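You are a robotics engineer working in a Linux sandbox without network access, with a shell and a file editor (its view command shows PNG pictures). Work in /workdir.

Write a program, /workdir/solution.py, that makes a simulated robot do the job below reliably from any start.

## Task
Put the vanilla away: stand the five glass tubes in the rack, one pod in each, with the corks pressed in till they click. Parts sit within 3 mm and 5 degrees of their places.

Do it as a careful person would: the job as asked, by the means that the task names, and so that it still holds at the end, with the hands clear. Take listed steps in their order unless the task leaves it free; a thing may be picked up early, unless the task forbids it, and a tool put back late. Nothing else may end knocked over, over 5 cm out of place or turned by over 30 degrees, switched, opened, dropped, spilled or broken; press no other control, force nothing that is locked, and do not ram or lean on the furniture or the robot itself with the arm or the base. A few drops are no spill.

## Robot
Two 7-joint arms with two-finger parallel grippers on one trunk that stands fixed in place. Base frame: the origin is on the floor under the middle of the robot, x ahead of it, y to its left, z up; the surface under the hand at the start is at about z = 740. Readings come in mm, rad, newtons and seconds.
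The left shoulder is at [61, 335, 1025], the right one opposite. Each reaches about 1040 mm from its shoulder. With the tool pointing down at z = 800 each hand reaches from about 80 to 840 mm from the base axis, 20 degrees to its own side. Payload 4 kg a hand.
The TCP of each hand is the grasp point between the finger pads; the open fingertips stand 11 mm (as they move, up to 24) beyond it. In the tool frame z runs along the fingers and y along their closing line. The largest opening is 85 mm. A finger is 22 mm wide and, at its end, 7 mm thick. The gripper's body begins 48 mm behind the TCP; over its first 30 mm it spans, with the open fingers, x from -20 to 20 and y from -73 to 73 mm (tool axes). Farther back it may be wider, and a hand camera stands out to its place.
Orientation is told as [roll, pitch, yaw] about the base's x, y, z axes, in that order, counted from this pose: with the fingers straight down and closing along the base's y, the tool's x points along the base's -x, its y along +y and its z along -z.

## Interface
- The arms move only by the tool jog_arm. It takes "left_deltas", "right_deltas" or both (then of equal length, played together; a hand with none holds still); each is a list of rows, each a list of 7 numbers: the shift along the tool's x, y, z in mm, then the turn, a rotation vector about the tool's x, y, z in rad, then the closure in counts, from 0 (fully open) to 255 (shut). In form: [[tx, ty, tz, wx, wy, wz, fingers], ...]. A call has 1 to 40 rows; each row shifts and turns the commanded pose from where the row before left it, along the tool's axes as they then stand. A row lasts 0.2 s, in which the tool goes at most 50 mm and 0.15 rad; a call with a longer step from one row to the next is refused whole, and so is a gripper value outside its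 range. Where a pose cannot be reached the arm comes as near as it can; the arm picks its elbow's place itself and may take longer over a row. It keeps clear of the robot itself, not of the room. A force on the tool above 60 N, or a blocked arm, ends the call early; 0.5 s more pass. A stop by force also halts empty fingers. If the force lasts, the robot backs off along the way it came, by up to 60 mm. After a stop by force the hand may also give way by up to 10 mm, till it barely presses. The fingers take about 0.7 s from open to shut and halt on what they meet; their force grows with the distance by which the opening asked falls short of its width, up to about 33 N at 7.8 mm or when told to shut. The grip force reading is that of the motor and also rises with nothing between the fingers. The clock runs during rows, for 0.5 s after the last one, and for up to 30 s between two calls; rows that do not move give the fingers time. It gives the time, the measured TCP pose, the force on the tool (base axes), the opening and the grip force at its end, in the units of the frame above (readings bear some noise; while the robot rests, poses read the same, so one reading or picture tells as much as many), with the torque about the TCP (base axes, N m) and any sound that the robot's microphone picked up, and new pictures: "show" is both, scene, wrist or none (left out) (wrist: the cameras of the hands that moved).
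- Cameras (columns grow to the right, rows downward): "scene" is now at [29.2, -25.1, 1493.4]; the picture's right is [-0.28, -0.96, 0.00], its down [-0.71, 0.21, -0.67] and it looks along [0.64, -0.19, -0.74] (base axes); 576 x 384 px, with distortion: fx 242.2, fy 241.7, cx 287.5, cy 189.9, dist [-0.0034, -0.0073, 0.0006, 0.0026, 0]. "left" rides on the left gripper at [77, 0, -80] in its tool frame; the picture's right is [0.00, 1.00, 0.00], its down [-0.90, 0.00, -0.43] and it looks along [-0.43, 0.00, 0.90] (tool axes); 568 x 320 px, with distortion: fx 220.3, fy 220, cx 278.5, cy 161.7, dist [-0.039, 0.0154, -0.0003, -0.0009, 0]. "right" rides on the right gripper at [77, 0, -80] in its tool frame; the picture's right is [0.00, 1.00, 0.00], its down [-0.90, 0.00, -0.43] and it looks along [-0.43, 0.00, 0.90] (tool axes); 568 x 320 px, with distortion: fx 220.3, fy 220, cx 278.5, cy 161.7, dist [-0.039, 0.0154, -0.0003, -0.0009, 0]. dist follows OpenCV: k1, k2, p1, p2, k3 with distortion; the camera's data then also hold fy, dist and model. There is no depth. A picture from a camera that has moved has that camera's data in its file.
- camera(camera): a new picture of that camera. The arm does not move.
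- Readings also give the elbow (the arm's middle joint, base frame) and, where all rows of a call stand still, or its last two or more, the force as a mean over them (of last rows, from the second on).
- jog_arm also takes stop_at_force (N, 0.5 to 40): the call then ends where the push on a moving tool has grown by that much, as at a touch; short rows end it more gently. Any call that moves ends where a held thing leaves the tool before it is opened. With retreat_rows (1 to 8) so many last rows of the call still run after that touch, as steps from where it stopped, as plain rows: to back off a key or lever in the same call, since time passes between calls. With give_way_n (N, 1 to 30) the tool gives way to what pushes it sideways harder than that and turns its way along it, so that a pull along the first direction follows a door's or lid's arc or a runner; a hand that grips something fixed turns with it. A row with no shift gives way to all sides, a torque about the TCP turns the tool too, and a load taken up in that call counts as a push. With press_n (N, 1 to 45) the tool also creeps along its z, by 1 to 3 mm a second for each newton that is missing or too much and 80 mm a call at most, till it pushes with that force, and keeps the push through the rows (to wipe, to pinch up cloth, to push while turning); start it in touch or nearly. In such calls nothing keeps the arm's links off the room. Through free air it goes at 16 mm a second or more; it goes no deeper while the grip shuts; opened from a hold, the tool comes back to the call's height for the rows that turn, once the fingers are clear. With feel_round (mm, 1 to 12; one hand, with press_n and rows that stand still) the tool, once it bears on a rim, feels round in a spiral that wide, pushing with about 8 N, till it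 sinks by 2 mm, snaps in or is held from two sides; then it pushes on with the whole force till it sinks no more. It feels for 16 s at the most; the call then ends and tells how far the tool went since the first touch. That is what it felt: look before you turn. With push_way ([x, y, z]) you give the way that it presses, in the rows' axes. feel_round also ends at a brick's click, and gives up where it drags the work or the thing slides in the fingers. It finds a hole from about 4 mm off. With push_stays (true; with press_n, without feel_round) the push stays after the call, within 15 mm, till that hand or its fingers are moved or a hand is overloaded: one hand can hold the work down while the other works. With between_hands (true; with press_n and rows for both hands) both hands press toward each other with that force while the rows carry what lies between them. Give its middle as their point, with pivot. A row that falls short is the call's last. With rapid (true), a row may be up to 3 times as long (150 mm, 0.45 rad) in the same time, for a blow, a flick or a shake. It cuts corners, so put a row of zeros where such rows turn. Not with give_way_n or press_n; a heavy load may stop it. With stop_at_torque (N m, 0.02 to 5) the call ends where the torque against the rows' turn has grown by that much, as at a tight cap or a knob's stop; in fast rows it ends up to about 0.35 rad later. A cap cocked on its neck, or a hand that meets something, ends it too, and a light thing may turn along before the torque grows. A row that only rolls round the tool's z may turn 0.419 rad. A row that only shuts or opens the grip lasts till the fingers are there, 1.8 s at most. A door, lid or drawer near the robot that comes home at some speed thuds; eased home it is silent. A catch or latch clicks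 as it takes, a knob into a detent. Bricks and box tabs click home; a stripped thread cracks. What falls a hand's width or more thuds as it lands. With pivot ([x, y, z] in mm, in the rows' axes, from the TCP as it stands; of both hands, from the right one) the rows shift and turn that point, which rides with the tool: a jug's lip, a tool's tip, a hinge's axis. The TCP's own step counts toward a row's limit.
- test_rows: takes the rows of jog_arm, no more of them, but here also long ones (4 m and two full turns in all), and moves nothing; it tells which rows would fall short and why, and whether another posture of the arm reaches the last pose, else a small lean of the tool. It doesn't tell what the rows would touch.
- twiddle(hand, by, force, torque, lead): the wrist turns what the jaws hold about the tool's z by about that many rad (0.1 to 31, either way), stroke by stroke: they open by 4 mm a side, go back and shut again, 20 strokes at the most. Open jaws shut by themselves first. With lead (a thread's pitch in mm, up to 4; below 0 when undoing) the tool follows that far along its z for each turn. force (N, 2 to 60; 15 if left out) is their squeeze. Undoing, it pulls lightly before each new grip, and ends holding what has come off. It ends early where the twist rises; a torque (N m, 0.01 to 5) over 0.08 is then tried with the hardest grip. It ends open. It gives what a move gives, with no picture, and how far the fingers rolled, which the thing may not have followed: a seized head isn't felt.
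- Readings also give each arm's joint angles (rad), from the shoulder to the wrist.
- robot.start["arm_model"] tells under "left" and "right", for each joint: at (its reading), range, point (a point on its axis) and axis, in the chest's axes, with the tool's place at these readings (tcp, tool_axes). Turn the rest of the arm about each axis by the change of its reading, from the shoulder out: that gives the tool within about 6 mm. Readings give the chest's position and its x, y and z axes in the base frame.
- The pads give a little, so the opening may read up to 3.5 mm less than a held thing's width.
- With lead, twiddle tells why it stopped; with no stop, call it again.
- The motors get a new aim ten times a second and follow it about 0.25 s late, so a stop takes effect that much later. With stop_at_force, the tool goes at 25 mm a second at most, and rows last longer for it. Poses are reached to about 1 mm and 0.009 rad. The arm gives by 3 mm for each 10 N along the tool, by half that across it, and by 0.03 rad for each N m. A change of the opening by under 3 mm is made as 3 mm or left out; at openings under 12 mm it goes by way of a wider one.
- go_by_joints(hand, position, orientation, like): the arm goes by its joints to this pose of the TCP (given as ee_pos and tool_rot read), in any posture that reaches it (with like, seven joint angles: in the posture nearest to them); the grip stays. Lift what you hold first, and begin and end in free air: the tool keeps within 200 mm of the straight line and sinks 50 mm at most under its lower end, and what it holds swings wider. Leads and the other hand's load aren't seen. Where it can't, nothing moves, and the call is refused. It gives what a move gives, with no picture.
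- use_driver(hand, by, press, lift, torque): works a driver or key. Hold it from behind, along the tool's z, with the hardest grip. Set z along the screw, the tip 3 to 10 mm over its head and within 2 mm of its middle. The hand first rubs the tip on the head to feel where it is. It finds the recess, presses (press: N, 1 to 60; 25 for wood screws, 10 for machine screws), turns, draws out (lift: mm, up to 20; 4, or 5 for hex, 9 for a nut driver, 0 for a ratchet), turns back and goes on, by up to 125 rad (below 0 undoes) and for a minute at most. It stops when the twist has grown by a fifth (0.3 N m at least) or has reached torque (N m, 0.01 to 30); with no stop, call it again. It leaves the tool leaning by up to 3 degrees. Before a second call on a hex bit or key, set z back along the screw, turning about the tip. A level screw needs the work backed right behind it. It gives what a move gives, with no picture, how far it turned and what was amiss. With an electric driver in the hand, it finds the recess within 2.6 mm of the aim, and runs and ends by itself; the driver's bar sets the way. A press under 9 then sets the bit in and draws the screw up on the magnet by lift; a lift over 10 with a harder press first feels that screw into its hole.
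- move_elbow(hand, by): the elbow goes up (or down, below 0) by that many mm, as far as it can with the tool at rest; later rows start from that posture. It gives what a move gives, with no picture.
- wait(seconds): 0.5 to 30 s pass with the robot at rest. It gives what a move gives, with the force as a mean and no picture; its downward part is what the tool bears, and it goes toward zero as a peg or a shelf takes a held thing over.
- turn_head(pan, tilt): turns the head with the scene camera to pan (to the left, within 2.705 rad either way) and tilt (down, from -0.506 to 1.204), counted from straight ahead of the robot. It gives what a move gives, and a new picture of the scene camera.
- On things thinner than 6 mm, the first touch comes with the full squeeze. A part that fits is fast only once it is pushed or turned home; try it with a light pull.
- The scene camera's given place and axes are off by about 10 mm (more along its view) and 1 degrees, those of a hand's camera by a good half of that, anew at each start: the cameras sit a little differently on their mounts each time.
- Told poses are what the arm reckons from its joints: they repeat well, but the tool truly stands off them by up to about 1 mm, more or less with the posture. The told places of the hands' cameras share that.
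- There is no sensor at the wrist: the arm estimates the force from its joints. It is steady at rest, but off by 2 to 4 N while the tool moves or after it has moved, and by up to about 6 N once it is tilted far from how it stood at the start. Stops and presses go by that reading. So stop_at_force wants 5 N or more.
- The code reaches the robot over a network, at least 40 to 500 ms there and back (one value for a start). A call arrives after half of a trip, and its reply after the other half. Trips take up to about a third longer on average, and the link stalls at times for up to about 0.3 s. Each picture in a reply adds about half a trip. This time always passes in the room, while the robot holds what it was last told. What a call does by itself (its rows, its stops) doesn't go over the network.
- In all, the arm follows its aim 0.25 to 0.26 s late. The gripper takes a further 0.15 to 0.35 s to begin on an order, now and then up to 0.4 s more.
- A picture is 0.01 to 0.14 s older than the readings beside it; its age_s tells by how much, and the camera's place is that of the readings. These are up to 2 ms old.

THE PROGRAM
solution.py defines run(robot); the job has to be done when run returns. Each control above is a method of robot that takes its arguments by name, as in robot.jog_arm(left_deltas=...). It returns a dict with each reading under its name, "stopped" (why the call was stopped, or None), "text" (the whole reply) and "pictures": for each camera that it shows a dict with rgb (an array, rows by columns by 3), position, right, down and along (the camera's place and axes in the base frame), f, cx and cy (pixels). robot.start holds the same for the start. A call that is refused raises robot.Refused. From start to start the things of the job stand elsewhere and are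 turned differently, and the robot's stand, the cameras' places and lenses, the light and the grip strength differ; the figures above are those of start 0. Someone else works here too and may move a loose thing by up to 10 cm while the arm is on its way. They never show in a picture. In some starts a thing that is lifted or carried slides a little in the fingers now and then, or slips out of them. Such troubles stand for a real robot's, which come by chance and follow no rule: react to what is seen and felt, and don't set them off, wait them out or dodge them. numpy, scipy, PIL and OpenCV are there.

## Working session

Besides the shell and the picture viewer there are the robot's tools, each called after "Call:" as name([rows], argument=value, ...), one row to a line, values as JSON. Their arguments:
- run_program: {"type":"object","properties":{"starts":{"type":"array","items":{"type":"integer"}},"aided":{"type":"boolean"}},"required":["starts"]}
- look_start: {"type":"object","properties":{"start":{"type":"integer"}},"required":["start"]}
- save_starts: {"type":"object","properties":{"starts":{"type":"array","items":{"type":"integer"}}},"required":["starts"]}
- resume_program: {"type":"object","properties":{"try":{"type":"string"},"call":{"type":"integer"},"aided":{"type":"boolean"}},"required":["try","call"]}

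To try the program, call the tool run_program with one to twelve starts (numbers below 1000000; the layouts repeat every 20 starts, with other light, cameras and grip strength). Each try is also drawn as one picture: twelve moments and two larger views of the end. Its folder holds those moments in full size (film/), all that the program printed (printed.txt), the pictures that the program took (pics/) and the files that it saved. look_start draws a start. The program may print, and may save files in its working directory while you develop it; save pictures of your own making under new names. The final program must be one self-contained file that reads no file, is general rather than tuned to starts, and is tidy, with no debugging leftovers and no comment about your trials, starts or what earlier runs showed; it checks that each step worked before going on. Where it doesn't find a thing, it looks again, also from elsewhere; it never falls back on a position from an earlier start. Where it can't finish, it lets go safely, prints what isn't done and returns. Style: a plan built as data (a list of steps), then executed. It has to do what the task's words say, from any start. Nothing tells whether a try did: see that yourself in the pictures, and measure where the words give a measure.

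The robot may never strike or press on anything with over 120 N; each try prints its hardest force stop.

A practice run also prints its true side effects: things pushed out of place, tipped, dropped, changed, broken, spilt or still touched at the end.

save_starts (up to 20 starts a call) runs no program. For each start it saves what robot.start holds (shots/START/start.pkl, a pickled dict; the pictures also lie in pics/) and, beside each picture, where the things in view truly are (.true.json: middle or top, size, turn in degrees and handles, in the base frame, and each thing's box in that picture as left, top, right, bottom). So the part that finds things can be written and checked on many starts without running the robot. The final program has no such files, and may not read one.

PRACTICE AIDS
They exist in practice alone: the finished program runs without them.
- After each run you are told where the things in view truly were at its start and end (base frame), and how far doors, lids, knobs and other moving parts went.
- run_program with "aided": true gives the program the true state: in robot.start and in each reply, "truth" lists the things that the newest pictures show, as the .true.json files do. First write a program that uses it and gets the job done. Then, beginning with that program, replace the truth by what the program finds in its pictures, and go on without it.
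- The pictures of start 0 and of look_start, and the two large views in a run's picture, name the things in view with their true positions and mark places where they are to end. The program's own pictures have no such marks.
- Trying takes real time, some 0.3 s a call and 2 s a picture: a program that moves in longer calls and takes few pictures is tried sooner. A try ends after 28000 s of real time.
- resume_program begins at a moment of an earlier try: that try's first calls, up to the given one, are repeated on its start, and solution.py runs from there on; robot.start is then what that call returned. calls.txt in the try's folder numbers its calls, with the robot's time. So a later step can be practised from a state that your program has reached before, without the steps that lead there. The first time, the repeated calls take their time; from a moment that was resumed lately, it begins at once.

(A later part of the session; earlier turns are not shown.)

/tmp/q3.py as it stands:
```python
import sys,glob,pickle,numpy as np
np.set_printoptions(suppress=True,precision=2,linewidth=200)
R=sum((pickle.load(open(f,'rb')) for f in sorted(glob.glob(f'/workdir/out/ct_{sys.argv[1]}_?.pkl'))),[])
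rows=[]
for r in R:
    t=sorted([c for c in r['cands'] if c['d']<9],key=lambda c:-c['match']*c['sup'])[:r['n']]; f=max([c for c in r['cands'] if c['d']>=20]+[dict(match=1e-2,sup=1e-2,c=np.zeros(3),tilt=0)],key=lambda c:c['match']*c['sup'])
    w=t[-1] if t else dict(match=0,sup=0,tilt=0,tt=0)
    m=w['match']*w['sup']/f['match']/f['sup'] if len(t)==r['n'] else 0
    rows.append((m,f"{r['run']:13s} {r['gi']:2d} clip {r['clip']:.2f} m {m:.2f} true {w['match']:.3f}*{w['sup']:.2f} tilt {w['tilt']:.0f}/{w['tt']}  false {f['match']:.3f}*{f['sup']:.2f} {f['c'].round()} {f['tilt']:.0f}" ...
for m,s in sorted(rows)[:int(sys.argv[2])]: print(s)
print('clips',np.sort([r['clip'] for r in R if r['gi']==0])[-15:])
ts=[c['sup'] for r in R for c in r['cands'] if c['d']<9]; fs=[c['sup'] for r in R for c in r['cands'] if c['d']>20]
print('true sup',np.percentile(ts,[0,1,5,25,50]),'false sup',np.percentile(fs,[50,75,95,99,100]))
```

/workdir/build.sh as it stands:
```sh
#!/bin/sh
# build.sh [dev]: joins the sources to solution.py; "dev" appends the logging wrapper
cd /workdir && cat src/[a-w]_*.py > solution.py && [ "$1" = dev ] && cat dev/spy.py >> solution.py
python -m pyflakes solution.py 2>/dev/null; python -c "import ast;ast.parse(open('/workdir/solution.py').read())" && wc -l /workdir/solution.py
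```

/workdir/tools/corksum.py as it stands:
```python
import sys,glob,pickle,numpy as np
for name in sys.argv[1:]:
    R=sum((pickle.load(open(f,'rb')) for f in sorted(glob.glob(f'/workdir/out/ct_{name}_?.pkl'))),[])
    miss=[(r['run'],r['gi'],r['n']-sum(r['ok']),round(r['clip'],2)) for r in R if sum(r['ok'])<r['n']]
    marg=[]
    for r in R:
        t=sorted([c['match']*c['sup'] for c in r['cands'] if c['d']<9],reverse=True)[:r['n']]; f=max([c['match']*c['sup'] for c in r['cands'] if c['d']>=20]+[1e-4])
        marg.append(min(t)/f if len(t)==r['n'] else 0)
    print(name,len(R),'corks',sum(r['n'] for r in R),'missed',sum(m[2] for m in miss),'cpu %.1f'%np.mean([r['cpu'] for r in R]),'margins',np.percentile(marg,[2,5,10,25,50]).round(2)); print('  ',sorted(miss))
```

```bash
cd /workdir && export OMP_NUM_THREADS=1 OPENBLAS_NUM_THREADS=1; (python tools/corktest.py v4 0 2 & python tools/corktest.py v4 1 2; wait); python tools/corksum.py v4; python /tmp/q3.py v4 6; ./build.sh; awk 'length>120' solution.py | wc -l; (python tools/dry.py 0 4 13 17 | tail -8 & python tools/dry.py 7 11 12 19 | tail -8; wait) | cut -c1-200
```

```text
v4 105 corks 450 missed 2 cpu 3.1 margins [0.54 0.83 1.13 2.25 3.13]
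   [('025_start12', 44, 1, np.float64(0.0)), ('025_start9', 20, 1, np.float64(0.0))]
025_start12   44 clip 0.00 m 0.00 true 0.131*0.19 tilt 90/90  false 0.119*0.16 [ 366. -307.  753.] 180
025_start9    20 clip 0.00 m 0.00 true 0.240*0.13 tilt 180/64  false 0.131*0.17 [413. 574. 753.] 0
027_start19    0 clip 0.00 m 0.54 true 0.174*0.14 tilt 180/69  false 0.251*0.18 [366. 502. 754.] 180
027_start19    3 clip 0.00 m 0.62 true 0.142*0.12 tilt 180/69  false 0.155*0.17 [ 370. -646.  754.] 0
027_start11    5 clip 0.03 m 0.69 true 0.216*0.16 tilt 180/66  false 0.262*0.19 [ 369. -575.  753.] 67
015_start77    1 clip 0.02 m 0.83 true 0.221*0.22 tilt 67/64  false 0.219*0.27 [ 367. -611.  753.] 67
clips [0.   0.   0.   0.   0.01 0.02 0.02 0.02 0.03 0.03 0.03 0.04 0.05 0.05 0.13]
true sup [0.1  0.13 0.21 0.26 0.29] false sup [0.1  0.12 0.17 0.21 0.27]
1598 /workdir/solution.py
0
All five tubes are filled and corked.
7 sim 601 cpu 30 joints 31 [-4,0,1.0] tl t90 sw45 q6=-1.2 [-4,0,1.0] tl t90 sw45 q6=-1.1 [-4,0,1.0] tl t90 sw45 q6=-1.0 [-4,0,0.9] tl t90 sw45 q6=-0.8 [-4,0,1.0] tl t90 sw45 q6=-0.7 [0,0,1.0] pr t90 s
All five tubes are filled and corked.
11 sim 626 cpu 30 joints 35 [-4,0,1.0] tl t90 sw45 q6=-1.6 [-4,0,0.9] tl t90 sw45 q6=-1.6 [-4,0,0.9] tl t90 sw45 q6=-1.6 [-4,0,0.9] tl t90 sw45 q6=-1.5 [-4,0,1.0] tl t90 sw45 q6=-1.5 [2,0,1.0] pr t90 
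All five tubes are filled and corked.
12 sim 594 cpu 29 joints 31 [-12,0,1.0] tl t90 sw45 q6=-1.7 [-12,0,1.0] tl t90 sw45 q6=-1.7 [-12,0,1.0] tl t90 sw45 q6=-1.6 [-12,0,1.0] tl t90 sw45 q6=-1.6 [-12,0,1.1] tl t90 sw45 q6=-1.5 [13,0,1.0] p
All five tubes are filled and corked.
19 sim 657 cpu 31 joints 40 [-4,0,0.9] tl t90 sw45 q6=-1.6 [-4,0,0.8] tl t90 sw45 q6=-1.7 [-4,0,0.8] tl t90 sw45 q6=-1.8 [-4,0,0.8] tl t90 sw45 q6=-1.9 [-4,8,0.9] tl t90 sw55 q6=-1.6 [0,0,1.0] pr t90 
All five tubes are filled and corked.
4 sim 645 cpu 29 joints 38 [0,0,1.1] tl t90 sw45 q6=-1.3 [0,0,1.1] tl t90 sw45 q6=-1.2 [0,0,1.0] tl t90 sw45 q6=-1.1 [0,0,1.0] tl t90 sw45 q6=-1.0 [-0,8,1.0] tl t90 sw45 q6=-0.9 [-10,0,1.2] pr t90 sw4
All five tubes are filled and corked.
13 sim 676 cpu 29 joints 43 [7,0,1.1] tl t90 sw45 q6=-1.6 [7,0,1.0] tl t90 sw45 q6=-1.6 [7,0,1.1] tl t90 sw45 q6=-1.5 [7,0,1.1] tl t90 sw45 q6=-1.5 [7,0,1.2] tl t90 sw45 q6=-1.5 [0,0,1.0] pr t90 sw45 
set a cork in tube 3: the cork had to be set down to be taken anew
set a cork in tube 4: the cork is not felt between the fingers
All five tubes are filled and corked.
17 sim 648 cpu 31 joints 36 [-5,0,1.0] tl t90 sw45 q6=-1.7 [-5,0,0.9] tl t90 sw45 q6=-1.7 [-5,0,0.9] tl t90 sw45 q6=-1.8 [-5,0,0.9] tl t90 sw45 q6=-1.8 [-5,0,1.1] tl t90 sw55 q6=-1.5 [0,0,1.0] pr t90 
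```

```bash
cd /workdir && cp -r src src_032 && cp solution.py out/solution_032.py && grep -c -E "SPY|pickle|open\(" solution.py
```

```text
0
```

Call:
run_program(starts=[112,113,114,115,116,117,118,119,120,121,122,123])

```text
start 112: the program ran to its end; ended at 860 s after 625 calls; force stops 0; side effects: none; picture: runs/032_start112/film.png
truly, at the start (base frame, mm): tube rack middle [540.0, -37.0, 784.0], turned -93.0 degrees; glass tube middle [618.0, 388.0, 766.0], turned -102.0 degrees; whole vanilla pod middle [604.0, -256.0, 764.0], turned -77.0 degrees; glass tube middle [607.0, 333.0, 766.0], turned -102.0 degrees; whole vanilla pod middle [615.0, -303.0, 764.0], turned -77.0 degrees; glass tube middle [595.0, 278.0, 766.0], turned -102.0 degrees; whole vanilla pod middle [625.0, -349.0, 764.0], turned -77.0 degrees; glass tube middle [583.0, 223.0, 766.0], turned -102.0 degrees; whole vanilla pod middle [636.0, -396.0, 764.0], turned -77.0 degrees; glass tube middle [572.0, 169.0, 766.0], turned -102.0 degrees; whole vanilla pod middle [647.0, -443.0, 764.0], turned -77.0 degrees; cork stopper middle [476.0, -363.0, 763.0], turned -116.0 degrees; cork stopper middle [655.0, -111.0, 753.0], turned -93.0 degrees; cork stopper middle [426.0, -302.0, 753.0], turned 37.0 degrees; cork stopper middle [486.0, -308.0, 763.0], turned -19.0 degrees; cork stopper middle [549.0, -517.0, 753.0], turned -151.0 degrees
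truly, at the end (base frame, mm): tube rack middle [540.0, -37.0, 784.0], turned -93.0 degrees; glass tube middle [537.0, -85.0, 838.0], turned -138.0 degrees; whole vanilla pod middle [538.0, -137.0, 829.0], turned -49.0 degrees; glass tube middle [535.0, -133.0, 838.0], turned -139.0 degrees; whole vanilla pod middle [536.0, -40.0, 829.0], turned -90.0 degrees; glass tube middle [540.0, -37.0, 838.0], turned -139.0 degrees; whole vanilla pod middle [541.0, 8.0, 829.0], turned -58.0 degrees; glass tube middle [545.0, 59.0, 838.0], turned -137.0 degrees; whole vanilla pod middle [541.0, -89.0, 829.0], turned -39.0 degrees; glass tube middle [542.0, 11.0, 838.0], turned -138.0 degrees; whole vanilla pod middle [548.0, 55.0, 829.0], turned -47.0 degrees; cork stopper middle [537.0, -85.0, 920.0], turned -74.0 degrees; cork stopper middle [545.0, 59.0, 920.0], turned -52.0 degrees; cork stopper middle [540.0, -37.0, 920.0], turned 78.0 degrees; cork stopper middle [535.0, -133.0, 920.0], turned 24.0 degrees; cork stopper middle [542.0, 11.0, 920.0], turned 162.0 degrees
All five tubes are filled and corked.

start 113: the program ran to its end; ended at 969 s after 666 calls; force stops 0; side effects: none; picture: runs/032_start113/film.png
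truly, at the start (base frame, mm): tube rack middle [598.0, 10.0, 784.0], turned -90.0 degrees; glass tube middle [627.0, 425.0, 766.0], turned -83.0 degrees; whole vanilla pod middle [648.0, -200.0, 764.0], turned -90.0 degrees; glass tube middle [634.0, 369.0, 766.0], turned -83.0 degrees; whole vanilla pod middle [648.0, -248.0, 764.0], turned -90.0 degrees; glass tube middle [641.0, 314.0, 766.0], turned -83.0 degrees; whole vanilla pod middle [648.0, -296.0, 764.0], turned -90.0 degrees; glass tube middle [647.0, 258.0, 766.0], turned -83.0 degrees; whole vanilla pod middle [648.0, -344.0, 764.0], turned -90.0 degrees; glass tube middle [654.0, 202.0, 766.0], turned -83.0 degrees; whole vanilla pod middle [648.0, -392.0, 764.0], turned -90.0 degrees; cork stopper middle [547.0, -371.0, 763.0], turned 102.0 degrees; cork stopper middle [490.0, -452.0, 753.0], turned 167.0 degrees; cork stopper middle [601.0, -467.0, 753.0], turned 116.0 degrees; cork stopper middle [672.0, -88.0, 753.0], turned 105.0 degrees; cork stopper middle [437.0, -212.0, 753.0], turned -2.0 degrees
truly, at the end (base frame, mm): tube rack middle [598.0, 10.0, 784.0], turned -90.0 degrees; glass tube middle [598.0, 107.0, 838.0], turned -135.0 degrees; whole vanilla pod middle [600.0, -89.0, 829.0], turned -45.0 degrees; glass tube middle [598.0, -86.0, 838.0], turned -124.0 degrees; whole vanilla pod middle [597.0, -42.0, 829.0], turned -44.0 degrees; glass tube middle [598.0, 11.0, 838.0], turned -133.0 degrees; whole vanilla pod middle [602.0, 8.0, 829.0], turned -44.0 degrees; glass tube middle [598.0, 59.0, 838.0], turned -137.0 degrees; whole vanilla pod middle [601.0, 105.0, 829.0], turned -45.0 degrees; glass tube middle [598.0, -38.0, 838.0], turned -134.0 degrees; whole vanilla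 pod middle [597.0, 57.0, 829.0], turned -48.0 degrees; cork stopper middle [598.0, -86.0, 920.0], turned 147.0 degrees; cork stopper middle [598.0, 107.0, 920.0], turned -124.0 degrees; cork stopper middle [598.0, 11.0, 920.0], turned 161.0 degrees; cork stopper middle [598.0, -38.0, 920.0], turned 30.0 degrees; cork stopper middle [598.0, 59.0, 920.0], turned 42.0 degrees
All five tubes are filled and corked.

start 114: the program ran to its end; ended at 875 s after 649 calls; force stops 0; side effects: none; picture: runs/032_start114/film.png
truly, at the start (base frame, mm): tube rack middle [604.0, 116.0, 784.0], turned -90.0 degrees; glass tube middle [632.0, 538.0, 766.0], turned -96.0 degrees; whole vanilla pod middle [676.0, -92.0, 764.0], turned -92.0 degrees; glass tube middle [626.0, 482.0, 766.0], turned -96.0 degrees; whole vanilla pod middle [674.0, -140.0, 764.0], turned -92.0 degrees; glass tube middle [621.0, 427.0, 766.0], turned -96.0 degrees; whole vanilla pod middle [672.0, -188.0, 764.0], turned -92.0 degrees; glass tube middle [615.0, 371.0, 766.0], turned -96.0 degrees; whole vanilla pod middle [671.0, -236.0, 764.0], turned -92.0 degrees; glass tube middle [609.0, 315.0, 766.0], turned -96.0 degrees; whole vanilla pod middle [669.0, -284.0, 764.0], turned -92.0 degrees; cork stopper middle [457.0, 3.0, 753.0], turned 122.0 degrees; cork stopper middle [705.0, 106.0, 753.0], turned 102.0 degrees; cork stopper middle [415.0, -230.0, 753.0], turned 70.0 degrees; cork stopper middle [456.0, 68.0, 753.0], turned -106.0 degrees; cork stopper middle [488.0, -117.0, 753.0], turned -79.0 degrees
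truly, at the end (base frame, mm): tube rack middle [606.0, 116.0, 784.0], turned -90.0 degrees; glass tube middle [606.0, 211.0, 838.0], turned -135.0 degrees; whole vanilla pod middle [609.0, 160.0, 829.0], turned -48.0 degrees; glass tube middle [606.0, 68.0, 838.0], turned -136.0 degrees; whole vanilla pod middle [605.0, 63.0, 829.0], turned -45.0 degrees; glass tube middle [606.0, 164.0, 838.0], turned -131.0 degrees; whole vanilla pod middle [610.0, 17.0, 829.0], turned -44.0 degrees; glass tube middle [607.0, 20.0, 838.0], turned -136.0 degrees; whole vanilla pod middle [609.0, 112.0, 829.0], turned -47.0 degrees; glass tube middle [606.0, 116.0, 838.0], turned -136.0 degrees; whole vanilla pod middle [605.0, 207.0, 829.0], turned -45.0 degrees; cork stopper middle [606.0, 68.0, 920.0], turned 78.0 degrees; cork stopper middle [606.0, 164.0, 920.0], turned 86.0 degrees; cork stopper middle [606.0, 211.0, 920.0], turned 145.0 degrees; cork stopper middle [607.0, 20.0, 920.0], turned -151.0 degrees; cork stopper middle [606.0, 116.0, 920.0], turned -34.0 degrees
All five tubes are filled and corked.

start 115: the program ran to its end; ended at 950 s after 646 calls; force stops 0; side effects: none; picture: runs/032_start115/film.png
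truly, at the start (base frame, mm): tube rack middle [626.0, -101.0, 784.0], turned -86.0 degrees; glass tube middle [611.0, 323.0, 766.0], turned -87.0 degrees; whole vanilla pod middle [658.0, -302.0, 764.0], turned -90.0 degrees; glass tube middle [613.0, 268.0, 766.0], turned -87.0 degrees; whole vanilla pod middle [658.0, -350.0, 764.0], turned -90.0 degrees; glass tube middle [616.0, 212.0, 766.0], turned -87.0 degrees; whole vanilla pod middle [659.0, -398.0, 764.0], turned -90.0 degrees; glass tube middle [618.0, 156.0, 766.0], turned -87.0 degrees; whole vanilla pod middle [659.0, -446.0, 764.0], turned -90.0 degrees; glass tube middle [621.0, 100.0, 766.0], turned -87.0 degrees; whole vanilla pod middle [659.0, -494.0, 764.0], turned -90.0 degrees; cork stopper middle [498.0, -448.0, 763.0], turned -89.0 degrees; cork stopper middle [508.0, -178.0, 753.0], turned -1.0 degrees; cork stopper middle [488.0, -239.0, 753.0], turned -58.0 degrees; cork stopper middle [460.0, -155.0, 753.0], turned -114.0 degrees; cork stopper middle [454.0, -385.0, 753.0], turned 44.0 degrees
truly, at the end (base frame, mm): tube rack middle [627.0, -101.0, 784.0], turned -86.0 degrees; glass tube middle [630.0, -148.0, 838.0], turned -129.0 degrees; whole vanilla pod middle [634.0, -152.0, 829.0], turned -39.0 degrees; glass tube middle [623.0, -53.0, 838.0], turned -130.0 degrees; whole vanilla pod middle [621.0, -8.0, 829.0], turned -62.0 degrees; glass tube middle [634.0, -197.0, 838.0], turned -130.0 degrees; whole vanilla pod middle [634.0, -201.0, 829.0], turned -49.0 degrees; glass tube middle [626.0, -100.0, 838.0], turned -131.0 degrees; whole vanilla pod middle [629.0, -104.0, 829.0], turned -41.0 degrees; glass tube middle [619.0, -5.0, 838.0], turned -131.0 degrees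; whole vanilla pod middle [624.0, -51.0, 829.0], turned -40.0 degrees; cork stopper middle [634.0, -197.0, 920.0], turned -39.0 degrees; cork stopper middle [623.0, -53.0, 920.0], turned 49.0 degrees; cork stopper middle [619.0, -5.0, 920.0], turned -69.0 degrees; cork stopper middle [630.0, -148.0, 920.0], turned -65.0 degrees; cork stopper middle [626.0, -100.0, 920.0], turned 93.0 degrees
All five tubes are filled and corked.

start 116: the program ran to its end; ended at 1079 s after 672 calls; force stops 0; side effects: none; picture: runs/032_start116/film.png
truly, at the start (base frame, mm): tube rack middle [657.0, 58.0, 784.0], turned -98.0 degrees; glass tube middle [663.0, 477.0, 766.0], turned -84.0 degrees; whole vanilla pod middle [721.0, -147.0, 764.0], turned -92.0 degrees; glass tube middle [668.0, 421.0, 766.0], turned -84.0 degrees; whole vanilla pod middle [719.0, -195.0, 764.0], turned -92.0 degrees; glass tube middle [674.0, 366.0, 766.0], turned -84.0 degrees; whole vanilla pod middle [717.0, -243.0, 764.0], turned -92.0 degrees; glass tube middle [679.0, 310.0, 766.0], turned -84.0 degrees; whole vanilla pod middle [715.0, -291.0, 764.0], turned -92.0 degrees; glass tube middle [684.0, 254.0, 766.0], turned -84.0 degrees; whole vanilla pod middle [714.0, -339.0, 764.0], turned -92.0 degrees; cork stopper middle [499.0, 117.0, 753.0], turned -168.0 degrees; cork stopper middle [491.0, -69.0, 753.0], turned 95.0 degrees; cork stopper middle [464.0, -300.0, 753.0], turned 177.0 degrees; cork stopper middle [607.0, -143.0, 763.0], turned 119.0 degrees; cork stopper middle [625.0, -403.0, 753.0], turned 102.0 degrees
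truly, at the end (base frame, mm): tube rack middle [658.0, 58.0, 784.0], turned -98.0 degrees; glass tube middle [652.0, 11.0, 838.0], turned -150.0 degrees; whole vanilla pod middle [650.0, 6.0, 829.0], turned -53.0 degrees; glass tube middle [644.0, -37.0, 838.0], turned -146.0 degrees; whole vanilla pod middle [661.0, 54.0, 829.0], turned -52.0 degrees; glass tube middle [671.0, 153.0, 838.0], turned -143.0 degrees; whole vanilla pod middle [645.0, -39.0, 829.0], turned -56.0 degrees; glass tube middle [665.0, 106.0, 838.0], turned -145.0 degrees; whole vanilla pod middle [669.0, 107.0, 829.0], turned -56.0 degrees; glass tube middle [658.0, 59.0, 838.0], turned -143.0 degrees; whole vanilla pod middle [671.0, 149.0, 829.0], turned -53.0 degrees; cork stopper middle [658.0, 59.0, 920.0], turned 138.0 degrees; cork stopper middle [665.0, 106.0, 920.0], turned 135.0 degrees; cork stopper middle [671.0, 153.0, 920.0], turned -176.0 degrees; cork stopper middle [644.0, -37.0, 920.0], turned -85.0 degrees; cork stopper middle [652.0, 11.0, 920.0], turned 139.0 degrees
All five tubes are filled and corked.

start 117: the program ran to its end; ended at 1437 s after 766 calls; force stops 0; side effects: none; picture: runs/032_start117/film.png
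truly, at the start (base frame, mm): tube rack middle [547.0, -53.0, 784.0], turned -87.0 degrees; glass tube middle [602.0, 379.0, 766.0], turned -95.0 degrees; whole vanilla pod middle [598.0, -250.0, 764.0], turned -90.0 degrees; glass tube middle [597.0, 323.0, 766.0], turned -95.0 degrees; whole vanilla pod middle [598.0, -298.0, 764.0], turned -90.0 degrees; glass tube middle [592.0, 267.0, 766.0], turned -95.0 degrees; whole vanilla pod middle [598.0, -346.0, 764.0], turned -90.0 degrees; glass tube middle [587.0, 211.0, 766.0], turned -95.0 degrees; whole vanilla pod middle [598.0, -394.0, 764.0], turned -90.0 degrees; glass tube middle [581.0, 156.0, 766.0], turned -95.0 degrees; whole vanilla pod middle [598.0, -442.0, 764.0], turned -90.0 degrees; cork stopper middle [498.0, -391.0, 763.0], turned -134.0 degrees; cork stopper middle [438.0, -117.0, 753.0], turned 77.0 degrees; cork stopper middle [738.0, -415.0, 753.0], turned -89.0 degrees; cork stopper middle [474.0, -498.0, 753.0], turned -135.0 degrees; cork stopper middle [366.0, -436.0, 753.0], turned -153.0 degrees
truly, at the end (base frame, mm): tube rack middle [547.0, -53.0, 784.0], turned -87.0 degrees; glass tube middle [549.0, -102.0, 838.0], turned -131.0 degrees; whole vanilla pod middle [549.0, -106.0, 829.0], turned -41.0 degrees; glass tube middle [547.0, -53.0, 838.0], turned -135.0 degrees; whole vanilla pod middle [541.0, 38.0, 829.0], turned -42.0 degrees; glass tube middle [541.0, 42.0, 838.0], turned -141.0 degrees; whole vanilla pod middle [548.0, -10.0, 829.0], turned -42.0 degrees; glass tube middle [545.0, -6.0, 838.0], turned -133.0 degrees; whole vanilla pod middle [547.0, -58.0, 829.0], turned -75.0 degrees; glass tube middle [552.0, -149.0, 838.0], turned -131.0 degrees; whole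 vanilla pod middle [553.0, -151.0, 829.0], turned -12.0 degrees; cork stopper middle [552.0, -149.0, 920.0], turned -86.0 degrees; cork stopper middle [547.0, -53.0, 920.0], turned 125.0 degrees; cork stopper middle [545.0, -6.0, 920.0], turned 23.0 degrees; cork stopper middle [549.0, -102.0, 920.0], turned -167.0 degrees; cork stopper middle [542.0, 42.0, 920.0], turned -136.0 degrees
set a cork in tube 2: the cork had to be set down to be taken anew
set a cork in tube 2: the cork is not where it was seen
All five tubes are filled and corked.

start 118: the program ran to its end; ended at 1065 s after 640 calls; force stops 0; side effects: none; picture: runs/032_start118/film.png
truly, at the start (base frame, mm): tube rack middle [593.0, 66.0, 784.0], turned -90.0 degrees; glass tube middle [673.0, 486.0, 766.0], turned -106.0 degrees; whole vanilla pod middle [648.0, -150.0, 764.0], turned -90.0 degrees; glass tube middle [658.0, 432.0, 766.0], turned -106.0 degrees; whole vanilla pod middle [648.0, -198.0, 764.0], turned -90.0 degrees; glass tube middle [643.0, 378.0, 766.0], turned -106.0 degrees; whole vanilla pod middle [648.0, -246.0, 764.0], turned -90.0 degrees; glass tube middle [628.0, 324.0, 766.0], turned -106.0 degrees; whole vanilla pod middle [648.0, -294.0, 764.0], turned -90.0 degrees; glass tube middle [613.0, 270.0, 766.0], turned -106.0 degrees; whole vanilla pod middle [648.0, -342.0, 764.0], turned -90.0 degrees; cork stopper middle [505.0, 174.0, 753.0], turned -64.0 degrees; cork stopper middle [652.0, -410.0, 753.0], turned 43.0 degrees; cork stopper middle [450.0, -115.0, 753.0], turned -123.0 degrees; cork stopper middle [548.0, -328.0, 763.0], turned 178.0 degrees; cork stopper middle [494.0, -416.0, 753.0], turned 93.0 degrees
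truly, at the end (base frame, mm): tube rack middle [593.0, 66.0, 784.0], turned -90.0 degrees; glass tube middle [592.0, 162.0, 838.0], turned -129.0 degrees; whole vanilla pod middle [593.0, -34.0, 829.0], turned -51.0 degrees; glass tube middle [593.0, 18.0, 838.0], turned -134.0 degrees; whole vanilla pod middle [591.0, 63.0, 829.0], turned -66.0 degrees; glass tube middle [594.0, -31.0, 838.0], turned -137.0 degrees; whole vanilla pod middle [595.0, 14.0, 829.0], turned -47.0 degrees; glass tube middle [594.0, 66.0, 838.0], turned -139.0 degrees; whole vanilla pod middle [593.0, 158.0, 829.0], turned -38.0 degrees; glass tube middle [593.0, 114.0, 838.0], turned -131.0 degrees; whole vanilla pod middle [593.0, 109.0, 829.0], turned -41.0 degrees; cork stopper middle [594.0, 66.0, 920.0], turned -79.0 degrees; cork stopper middle [593.0, 18.0, 920.0], turned 85.0 degrees; cork stopper middle [592.0, 162.0, 920.0], turned -78.0 degrees; cork stopper middle [594.0, -31.0, 920.0], turned -137.0 degrees; cork stopper middle [593.0, 114.0, 920.0], turned 139.0 degrees
All five tubes are filled and corked.

start 119: the program ran to its end; ended at 1095 s after 679 calls; force stops 0; side effects: none; picture: runs/032_start119/film.png
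truly, at the start (base frame, mm): tube rack middle [553.0, -94.0, 784.0], turned -85.0 degrees; glass tube middle [556.0, 318.0, 766.0], turned -94.0 degrees; whole vanilla pod middle [598.0, -300.0, 764.0], turned -90.0 degrees; glass tube middle [552.0, 262.0, 766.0], turned -94.0 degrees; whole vanilla pod middle [598.0, -348.0, 764.0], turned -90.0 degrees; glass tube middle [548.0, 206.0, 766.0], turned -94.0 degrees; whole vanilla pod middle [598.0, -396.0, 764.0], turned -90.0 degrees; glass tube middle [544.0, 150.0, 766.0], turned -94.0 degrees; whole vanilla pod middle [598.0, -444.0, 764.0], turned -90.0 degrees; glass tube middle [540.0, 94.0, 766.0], turned -94.0 degrees; whole vanilla pod middle [598.0, -492.0, 764.0], turned -90.0 degrees; cork stopper middle [642.0, -44.0, 753.0], turned -14.0 degrees; cork stopper middle [688.0, -251.0, 753.0], turned -150.0 degrees; cork stopper middle [665.0, -159.0, 753.0], turned -33.0 degrees; cork stopper middle [536.0, -546.0, 753.0], turned 45.0 degrees; cork stopper middle [432.0, -244.0, 753.0], turned -94.0 degrees
truly, at the end (base frame, mm): tube rack middle [553.0, -94.0, 784.0], turned -85.0 degrees; glass tube middle [557.0, -141.0, 838.0], turned -129.0 degrees; whole vanilla pod middle [560.0, -145.0, 829.0], turned -40.0 degrees; glass tube middle [544.0, 1.0, 838.0], turned -140.0 degrees; whole vanilla pod middle [563.0, -192.0, 829.0], turned -47.0 degrees; glass tube middle [553.0, -94.0, 838.0], turned -132.0 degrees; whole vanilla pod middle [552.0, -49.0, 829.0], turned -43.0 degrees; glass tube middle [548.0, -46.0, 838.0], turned -129.0 degrees; whole vanilla pod middle [556.0, -98.0, 829.0], turned -39.0 degrees; glass tube middle [561.0, -190.0, 838.0], turned -122.0 degrees; whole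 vanilla pod middle [544.0, -3.0, 829.0], turned -42.0 degrees; cork stopper middle [561.0, -190.0, 920.0], turned 6.0 degrees; cork stopper middle [544.0, 1.0, 920.0], turned 149.0 degrees; cork stopper middle [548.0, -46.0, 920.0], turned 16.0 degrees; cork stopper middle [553.0, -94.0, 920.0], turned 5.0 degrees; cork stopper middle [557.0, -141.0, 920.0], turned 15.0 degrees
All five tubes are filled and corked.

start 120: the program ran to its end; ended at 862 s after 638 calls; force stops 0; side effects: none; picture: runs/032_start120/film.png
truly, at the start (base frame, mm): tube rack middle [603.0, -55.0, 784.0], turned -84.0 degrees; glass tube middle [656.0, 382.0, 766.0], turned -97.0 degrees; whole vanilla pod middle [652.0, -252.0, 764.0], turned -91.0 degrees; glass tube middle [649.0, 326.0, 766.0], turned -97.0 degrees; whole vanilla pod middle [651.0, -300.0, 764.0], turned -91.0 degrees; glass tube middle [642.0, 271.0, 766.0], turned -97.0 degrees; whole vanilla pod middle [651.0, -348.0, 764.0], turned -91.0 degrees; glass tube middle [634.0, 215.0, 766.0], turned -97.0 degrees; whole vanilla pod middle [651.0, -396.0, 764.0], turned -91.0 degrees; glass tube middle [627.0, 160.0, 766.0], turned -97.0 degrees; whole vanilla pod middle [650.0, -444.0, 764.0], turned -91.0 degrees; cork stopper middle [472.0, -213.0, 753.0], turned -22.0 degrees; cork stopper middle [427.0, -360.0, 753.0], turned 18.0 degrees; cork stopper middle [653.0, -523.0, 753.0], turned 52.0 degrees; cork stopper middle [482.0, -162.0, 753.0], turned -1.0 degrees; cork stopper middle [448.0, -276.0, 753.0], turned 121.0 degrees
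truly, at the end (base frame, mm): tube rack middle [603.0, -55.0, 784.0], turned -84.0 degrees; glass tube middle [598.0, -7.0, 838.0], turned -129.0 degrees; whole vanilla pod middle [616.0, -154.0, 829.0], turned -39.0 degrees; glass tube middle [593.0, 41.0, 838.0], turned -128.0 degrees; whole vanilla pod middle [601.0, -10.0, 829.0], turned -39.0 degrees; glass tube middle [608.0, -102.0, 838.0], turned -130.0 degrees; whole vanilla pod middle [609.0, -106.0, 829.0], turned -40.0 degrees; glass tube middle [614.0, -150.0, 838.0], turned -132.0 degrees; whole vanilla pod middle [607.0, -57.0, 829.0], turned -40.0 degrees; glass tube middle [603.0, -54.0, 838.0], turned -127.0 degrees; whole vanilla pod middle [598.0, 42.0, 829.0], turned -38.0 degrees; cork stopper middle [614.0, -150.0, 920.0], turned 30.0 degrees; cork stopper middle [593.0, 41.0, 920.0], turned 69.0 degrees; cork stopper middle [608.0, -102.0, 920.0], turned 106.0 degrees; cork stopper middle [603.0, -54.0, 920.0], turned 50.0 degrees; cork stopper middle [598.0, -7.0, 920.0], turned 174.0 degrees
All five tubes are filled and corked.

start 121: the program ran to its end; ended at 1102 s after 648 calls; force stops 0; side effects: none; picture: runs/032_start121/film.png
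truly, at the start (base frame, mm): tube rack middle [567.0, 25.0, 784.0], turned -83.0 degrees; glass tube middle [561.0, 437.0, 766.0], turned -92.0 degrees; whole vanilla pod middle [617.0, -194.0, 764.0], turned -96.0 degrees; glass tube middle [559.0, 381.0, 766.0], turned -92.0 degrees; whole vanilla pod middle [611.0, -242.0, 764.0], turned -96.0 degrees; glass tube middle [557.0, 325.0, 766.0], turned -92.0 degrees; whole vanilla pod middle [606.0, -289.0, 764.0], turned -96.0 degrees; glass tube middle [554.0, 269.0, 766.0], turned -92.0 degrees; whole vanilla pod middle [601.0, -337.0, 764.0], turned -96.0 degrees; glass tube middle [552.0, 213.0, 766.0], turned -92.0 degrees; whole vanilla pod middle [596.0, -385.0, 764.0], turned -96.0 degrees; cork stopper middle [376.0, -254.0, 753.0], turned -56.0 degrees; cork stopper middle [466.0, -57.0, 753.0], turned -5.0 degrees; cork stopper middle [558.0, -481.0, 753.0], turned 4.0 degrees; cork stopper middle [610.0, -485.0, 753.0], turned 25.0 degrees; cork stopper middle [439.0, -475.0, 753.0], turned -161.0 degrees
truly, at the end (base frame, mm): tube rack middle [567.0, 25.0, 784.0], turned -83.0 degrees; glass tube middle [554.0, 120.0, 838.0], turned -137.0 degrees; whole vanilla pod middle [555.0, 116.0, 829.0], turned -37.0 degrees; glass tube middle [573.0, -23.0, 838.0], turned -130.0 degrees; whole vanilla pod middle [565.0, 74.0, 829.0], turned -47.0 degrees; glass tube middle [566.0, 26.0, 838.0], turned -130.0 degrees; whole vanilla pod middle [580.0, -71.0, 828.0], turned -33.0 degrees; glass tube middle [560.0, 74.0, 838.0], turned -137.0 degrees; whole vanilla pod middle [570.0, 23.0, 829.0], turned -38.0 degrees; glass tube middle [578.0, -70.0, 838.0], turned -116.0 degrees; whole vanilla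 pod middle [576.0, -25.0, 829.0], turned -38.0 degrees; cork stopper middle [560.0, 74.0, 920.0], turned 25.0 degrees; cork stopper middle [566.0, 26.0, 920.0], turned 47.0 degrees; cork stopper middle [578.0, -70.0, 920.0], turned 56.0 degrees; cork stopper middle [554.0, 120.0, 920.0], turned 77.0 degrees; cork stopper middle [573.0, -23.0, 920.0], turned -109.0 degrees
All five tubes are filled and corked.

start 122: the program ran to its end; ended at 889 s after 633 calls; force stops 0; side effects: none; picture: runs/032_start122/film.png
truly, at the start (base frame, mm): tube rack middle [623.0, 47.0, 784.0], turned -99.0 degrees; glass tube middle [638.0, 472.0, 766.0], turned -91.0 degrees; whole vanilla pod middle [663.0, -163.0, 764.0], turned -90.0 degrees; glass tube middle [636.0, 416.0, 766.0], turned -91.0 degrees; whole vanilla pod middle [663.0, -211.0, 764.0], turned -90.0 degrees; glass tube middle [635.0, 360.0, 766.0], turned -91.0 degrees; whole vanilla pod middle [663.0, -259.0, 764.0], turned -90.0 degrees; glass tube middle [634.0, 304.0, 766.0], turned -91.0 degrees; whole vanilla pod middle [663.0, -307.0, 764.0], turned -90.0 degrees; glass tube middle [633.0, 248.0, 766.0], turned -91.0 degrees; whole vanilla pod middle [663.0, -355.0, 764.0], turned -90.0 degrees; cork stopper middle [447.0, -80.0, 753.0], turned 31.0 degrees; cork stopper middle [736.0, -31.0, 753.0], turned -101.0 degrees; cork stopper middle [522.0, -179.0, 763.0], turned 44.0 degrees; cork stopper middle [477.0, -428.0, 753.0], turned 106.0 degrees; cork stopper middle [494.0, -380.0, 763.0], turned 166.0 degrees
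truly, at the end (base frame, mm): tube rack middle [623.0, 47.0, 784.0], turned -100.0 degrees; glass tube middle [623.0, 48.0, 838.0], turned -146.0 degrees; whole vanilla pod middle [622.0, 46.0, 828.0], turned -71.0 degrees; glass tube middle [614.0, 0.0, 838.0], turned -145.0 degrees; whole vanilla pod middle [608.0, -50.0, 828.0], turned -76.0 degrees; glass tube middle [607.0, -48.0, 838.0], turned -154.0 degrees; whole vanilla pod middle [614.0, -5.0, 829.0], turned -54.0 degrees; glass tube middle [631.0, 95.0, 838.0], turned -146.0 degrees; whole vanilla pod middle [632.0, 92.0, 829.0], turned -66.0 degrees; glass tube middle [639.0, 142.0, 838.0], turned -145.0 degrees; whole vanilla pod middle [638.0, 137.0, 829.0], turned -54.0 degrees; cork stopper middle [623.0, 48.0, 920.0], turned 67.0 degrees; cork stopper middle [639.0, 142.0, 920.0], turned -156.0 degrees; cork stopper middle [607.0, -48.0, 920.0], turned 79.0 degrees; cork stopper middle [631.0, 95.0, 920.0], turned 140.0 degrees; cork stopper middle [614.0, 0.0, 920.0], turned -158.0 degrees
All five tubes are filled and corked.

start 123: the program ran to its end; ended at 909 s after 657 calls; force stops 0; side effects: none; picture: runs/032_start123/film.png
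truly, at the start (base frame, mm): tube rack middle [594.0, -46.0, 784.0], turned -94.0 degrees; glass tube middle [597.0, 377.0, 766.0], turned -84.0 degrees; whole vanilla pod middle [675.0, -240.0, 764.0], turned -87.0 degrees; glass tube middle [603.0, 321.0, 766.0], turned -84.0 degrees; whole vanilla pod middle [678.0, -288.0, 764.0], turned -87.0 degrees; glass tube middle [609.0, 266.0, 766.0], turned -84.0 degrees; whole vanilla pod middle [680.0, -336.0, 764.0], turned -87.0 degrees; glass tube middle [615.0, 210.0, 766.0], turned -84.0 degrees; whole vanilla pod middle [683.0, -384.0, 764.0], turned -87.0 degrees; glass tube middle [621.0, 154.0, 766.0], turned -84.0 degrees; whole vanilla pod middle [686.0, -432.0, 764.0], turned -87.0 degrees; cork stopper middle [499.0, -381.0, 753.0], turned -143.0 degrees; cork stopper middle [483.0, -101.0, 753.0], turned -119.0 degrees; cork stopper middle [640.0, -510.0, 753.0], turned 128.0 degrees; cork stopper middle [720.0, -119.0, 753.0], turned -95.0 degrees; cork stopper middle [433.0, -209.0, 753.0], turned -144.0 degrees
truly, at the end (base frame, mm): tube rack middle [594.0, -46.0, 784.0], turned -94.0 degrees; glass tube middle [601.0, 49.0, 838.0], turned -140.0 degrees; whole vanilla pod middle [605.0, 46.0, 829.0], turned -52.0 degrees; glass tube middle [587.0, -142.0, 838.0], turned -140.0 degrees; whole vanilla pod middle [590.0, -98.0, 829.0], turned -49.0 degrees; glass tube middle [594.0, -47.0, 838.0], turned -138.0 degrees; whole vanilla pod middle [587.0, -147.0, 829.0], turned -50.0 degrees; glass tube middle [598.0, 1.0, 838.0], turned -141.0 degrees; whole vanilla pod middle [597.0, -3.0, 829.0], turned -49.0 degrees; glass tube middle [591.0, -94.0, 838.0], turned -139.0 degrees; whole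 vanilla pod middle [597.0, -51.0, 829.0], turned -49.0 degrees; cork stopper middle [588.0, -142.0, 920.0], turned -102.0 degrees; cork stopper middle [591.0, -94.0, 920.0], turned -79.0 degrees; cork stopper middle [598.0, 1.0, 920.0], turned 168.0 degrees; cork stopper middle [594.0, -47.0, 920.0], turned -55.0 degrees; cork stopper middle [601.0, 49.0, 920.0], turned -105.0 degrees
All five tubes are filled and corked.
```

```bash
cd /workdir; ls runs/032_start117 runs/032_start117/film | head -40; cat shots/0/pics/*scene*.true.json | head -c 2500
```

```text
runs/032_start117:
calls.txt
film
film.png
pics
printed.txt
solution.py

runs/032_start117/film:
00_0s.png
01_37s.png
02_89s.png
03_132s.png
04_241s.png
05_333s.png
06_513s.png
07_704s.png
08_871s.png
09_1023s.png
10_1280s.png
11_1437s.png
{"time_s": 0.0, "things": [{"name": "tube rack", "centre": [603.0, -55.0, 784.0], "size": [270.0, 90.0, 88.0], "yaw": -84.0, "tilt": 0, "foot_top_z": [740.0, 828.0], "box": [208, 186, 287, 236]}, {"name": "glass tube", "centre": [656.0, 382.0, 766.0], "size": [24.0, 23.0, 160.0], "yaw": -97.0, "tilt": 90, "foot_top_z": [755.0, 778.0], "box": [114, 208, 134, 248]}, {"name": "whole vanilla pod", "centre": [652.0, -252.0, 764.0], "size": [9.0, 5.0, 134.0], "yaw": -91.0, "tilt": 90, "foot_top_z": [762.0, 767.0], "box": [289, 180, 300, 204]}, {"name": "glass tube", "centre": [649.0, 326.0, 766.0], "size": [24.0, 23.0, 160.0], "yaw": -97.0, "tilt": 90, "foot_top_z": [755.0, 778.0], "box": [131, 207, 149, 246]}, {"name": "whole vanilla pod", "centre": [651.0, -300.0, 764.0], "size": [9.0, 5.0, 134.0], "yaw": -91.0, "tilt": 90, "foot_top_z": [762.0, 767.0], "box": [300, 179, 312, 202]}, {"name": "glass tube", "centre": [642.0, 271.0, 766.0], "size": [24.0, 23.0, 160.0], "yaw": -97.0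, "tilt": 90, "foot_top_z": [755.0, 778.0], "box": [148, 204, 164, 244]}, {"name": "whole vanilla pod", "centre": [651.0, -348.0, 764.0], "size": [9.0, 5.0, 134.0], "yaw": -91.0, "tilt": 90, "foot_top_z": [762.0, 767.0], "box": [311, 176, 323, 199]}, {"name": "glass tube", "centre": [634.0, 215.0, 766.0], "size": [24.0, 23.0, 160.0], "yaw": -97.0, "tilt": 90, "foot_top_z": [755.0, 778.0], "box": [166, 204, 180, 242]}, {"name": "whole vanilla pod", "centre": [651.0, -396.0, 764.0], "size": [9.0, 5.0, 134.0], "yaw": -91.0, "tilt": 90, "foot_top_z": [762.0, 767.0], "box": [321, 174, 334, 198]}, {"name": "glass tube", "centre": [627.0, 160.0, 766.0], "size": [24.0, 23.0, 160.0], "yaw": -97.0, "tilt": 90, "foot_top_z": [755.0, 778.0], "box": [183, 200, 195, 240]}, {"name": "whole vanilla pod", "centre": [650.0, -444.0, 764.0], "size": [9.0, 5.0, 134.0], "yaw": -91.0, "tilt": 90, "foot_top_z": [762.0, 767.0], "box": [331, 173, 345, 195]}, {"name": "cork stopper", "centre": [472.0, -213.0, 753.0], "size": [27.0, 27.0, 27.0], "yaw": -22.0, "tilt": 0, "foot_top_z": [740.0, 767.0], "box": [296, 227, 304, 236]}, {"name": "cork stopper", "centre": [427.0, -360.0, 753.0], "size": [27.0, 27.0, 27.0], "yaw": 18.0, "tilt": 0, "foot_top_z": [740.0, 767.0], "box": [339, 228, 348, 237]}, {"name": "cork stopper", "centre": [653.0, -523.0, 753.0], "size": [27.0, 27.0, 27.0], "yaw": 52.0, "tilt": 0, "foot_top_z": [740.0, 767.0], "box": [351, 177, 358, 185]}, {"name": "cork stopper", "centre": [482.0, -162.0,
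```

View /workdir/runs/032_start117/film.png

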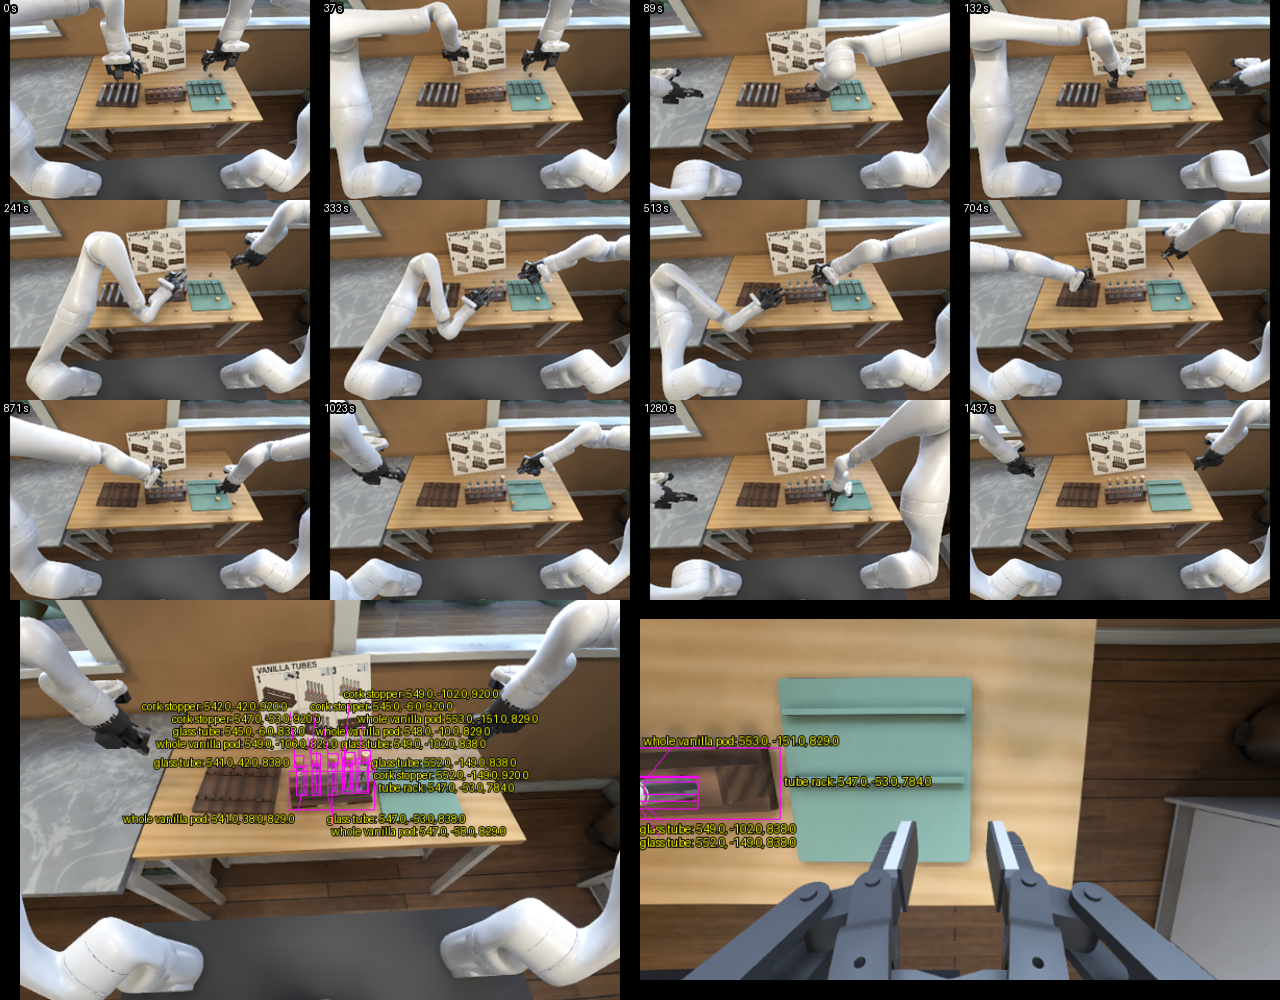

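```bash
cd /workdir && cmp solution.py out/solution_032.py && echo same && wc -l solution.py && ls runs | tail -15 && ls runs/032_start117 && tail -30 runs/032_start117/printed.txt && ls out | tail -20
```

```text
same
1598 solution.py
029_start0
030_start0
031_start0
032_start112
032_start113
032_start114
032_start115
032_start116
032_start117
032_start118
032_start119
032_start120
032_start121
032_start122
032_start123
calls.txt
film
film.png
pics
printed.txt
solution.py
set a cork in tube 2: the cork had to be set down to be taken anew
set a cork in tube 2: the cork is not where it was seen
All five tubes are filled and corked.
b.png
c36.png
ct_base_0.pkl
ct_base_1.pkl
ct_t_0.pkl
ct_v1a_0.pkl
ct_v1a_1.pkl
ct_v4_0.pkl
ct_v4_1.pkl
f.txt
map.png
mounts.pkl
s100.png
scenes0.png
scenes10.png
sheet.png
solution_023.py
solution_032.py
surveys.pkl
ud.png
```

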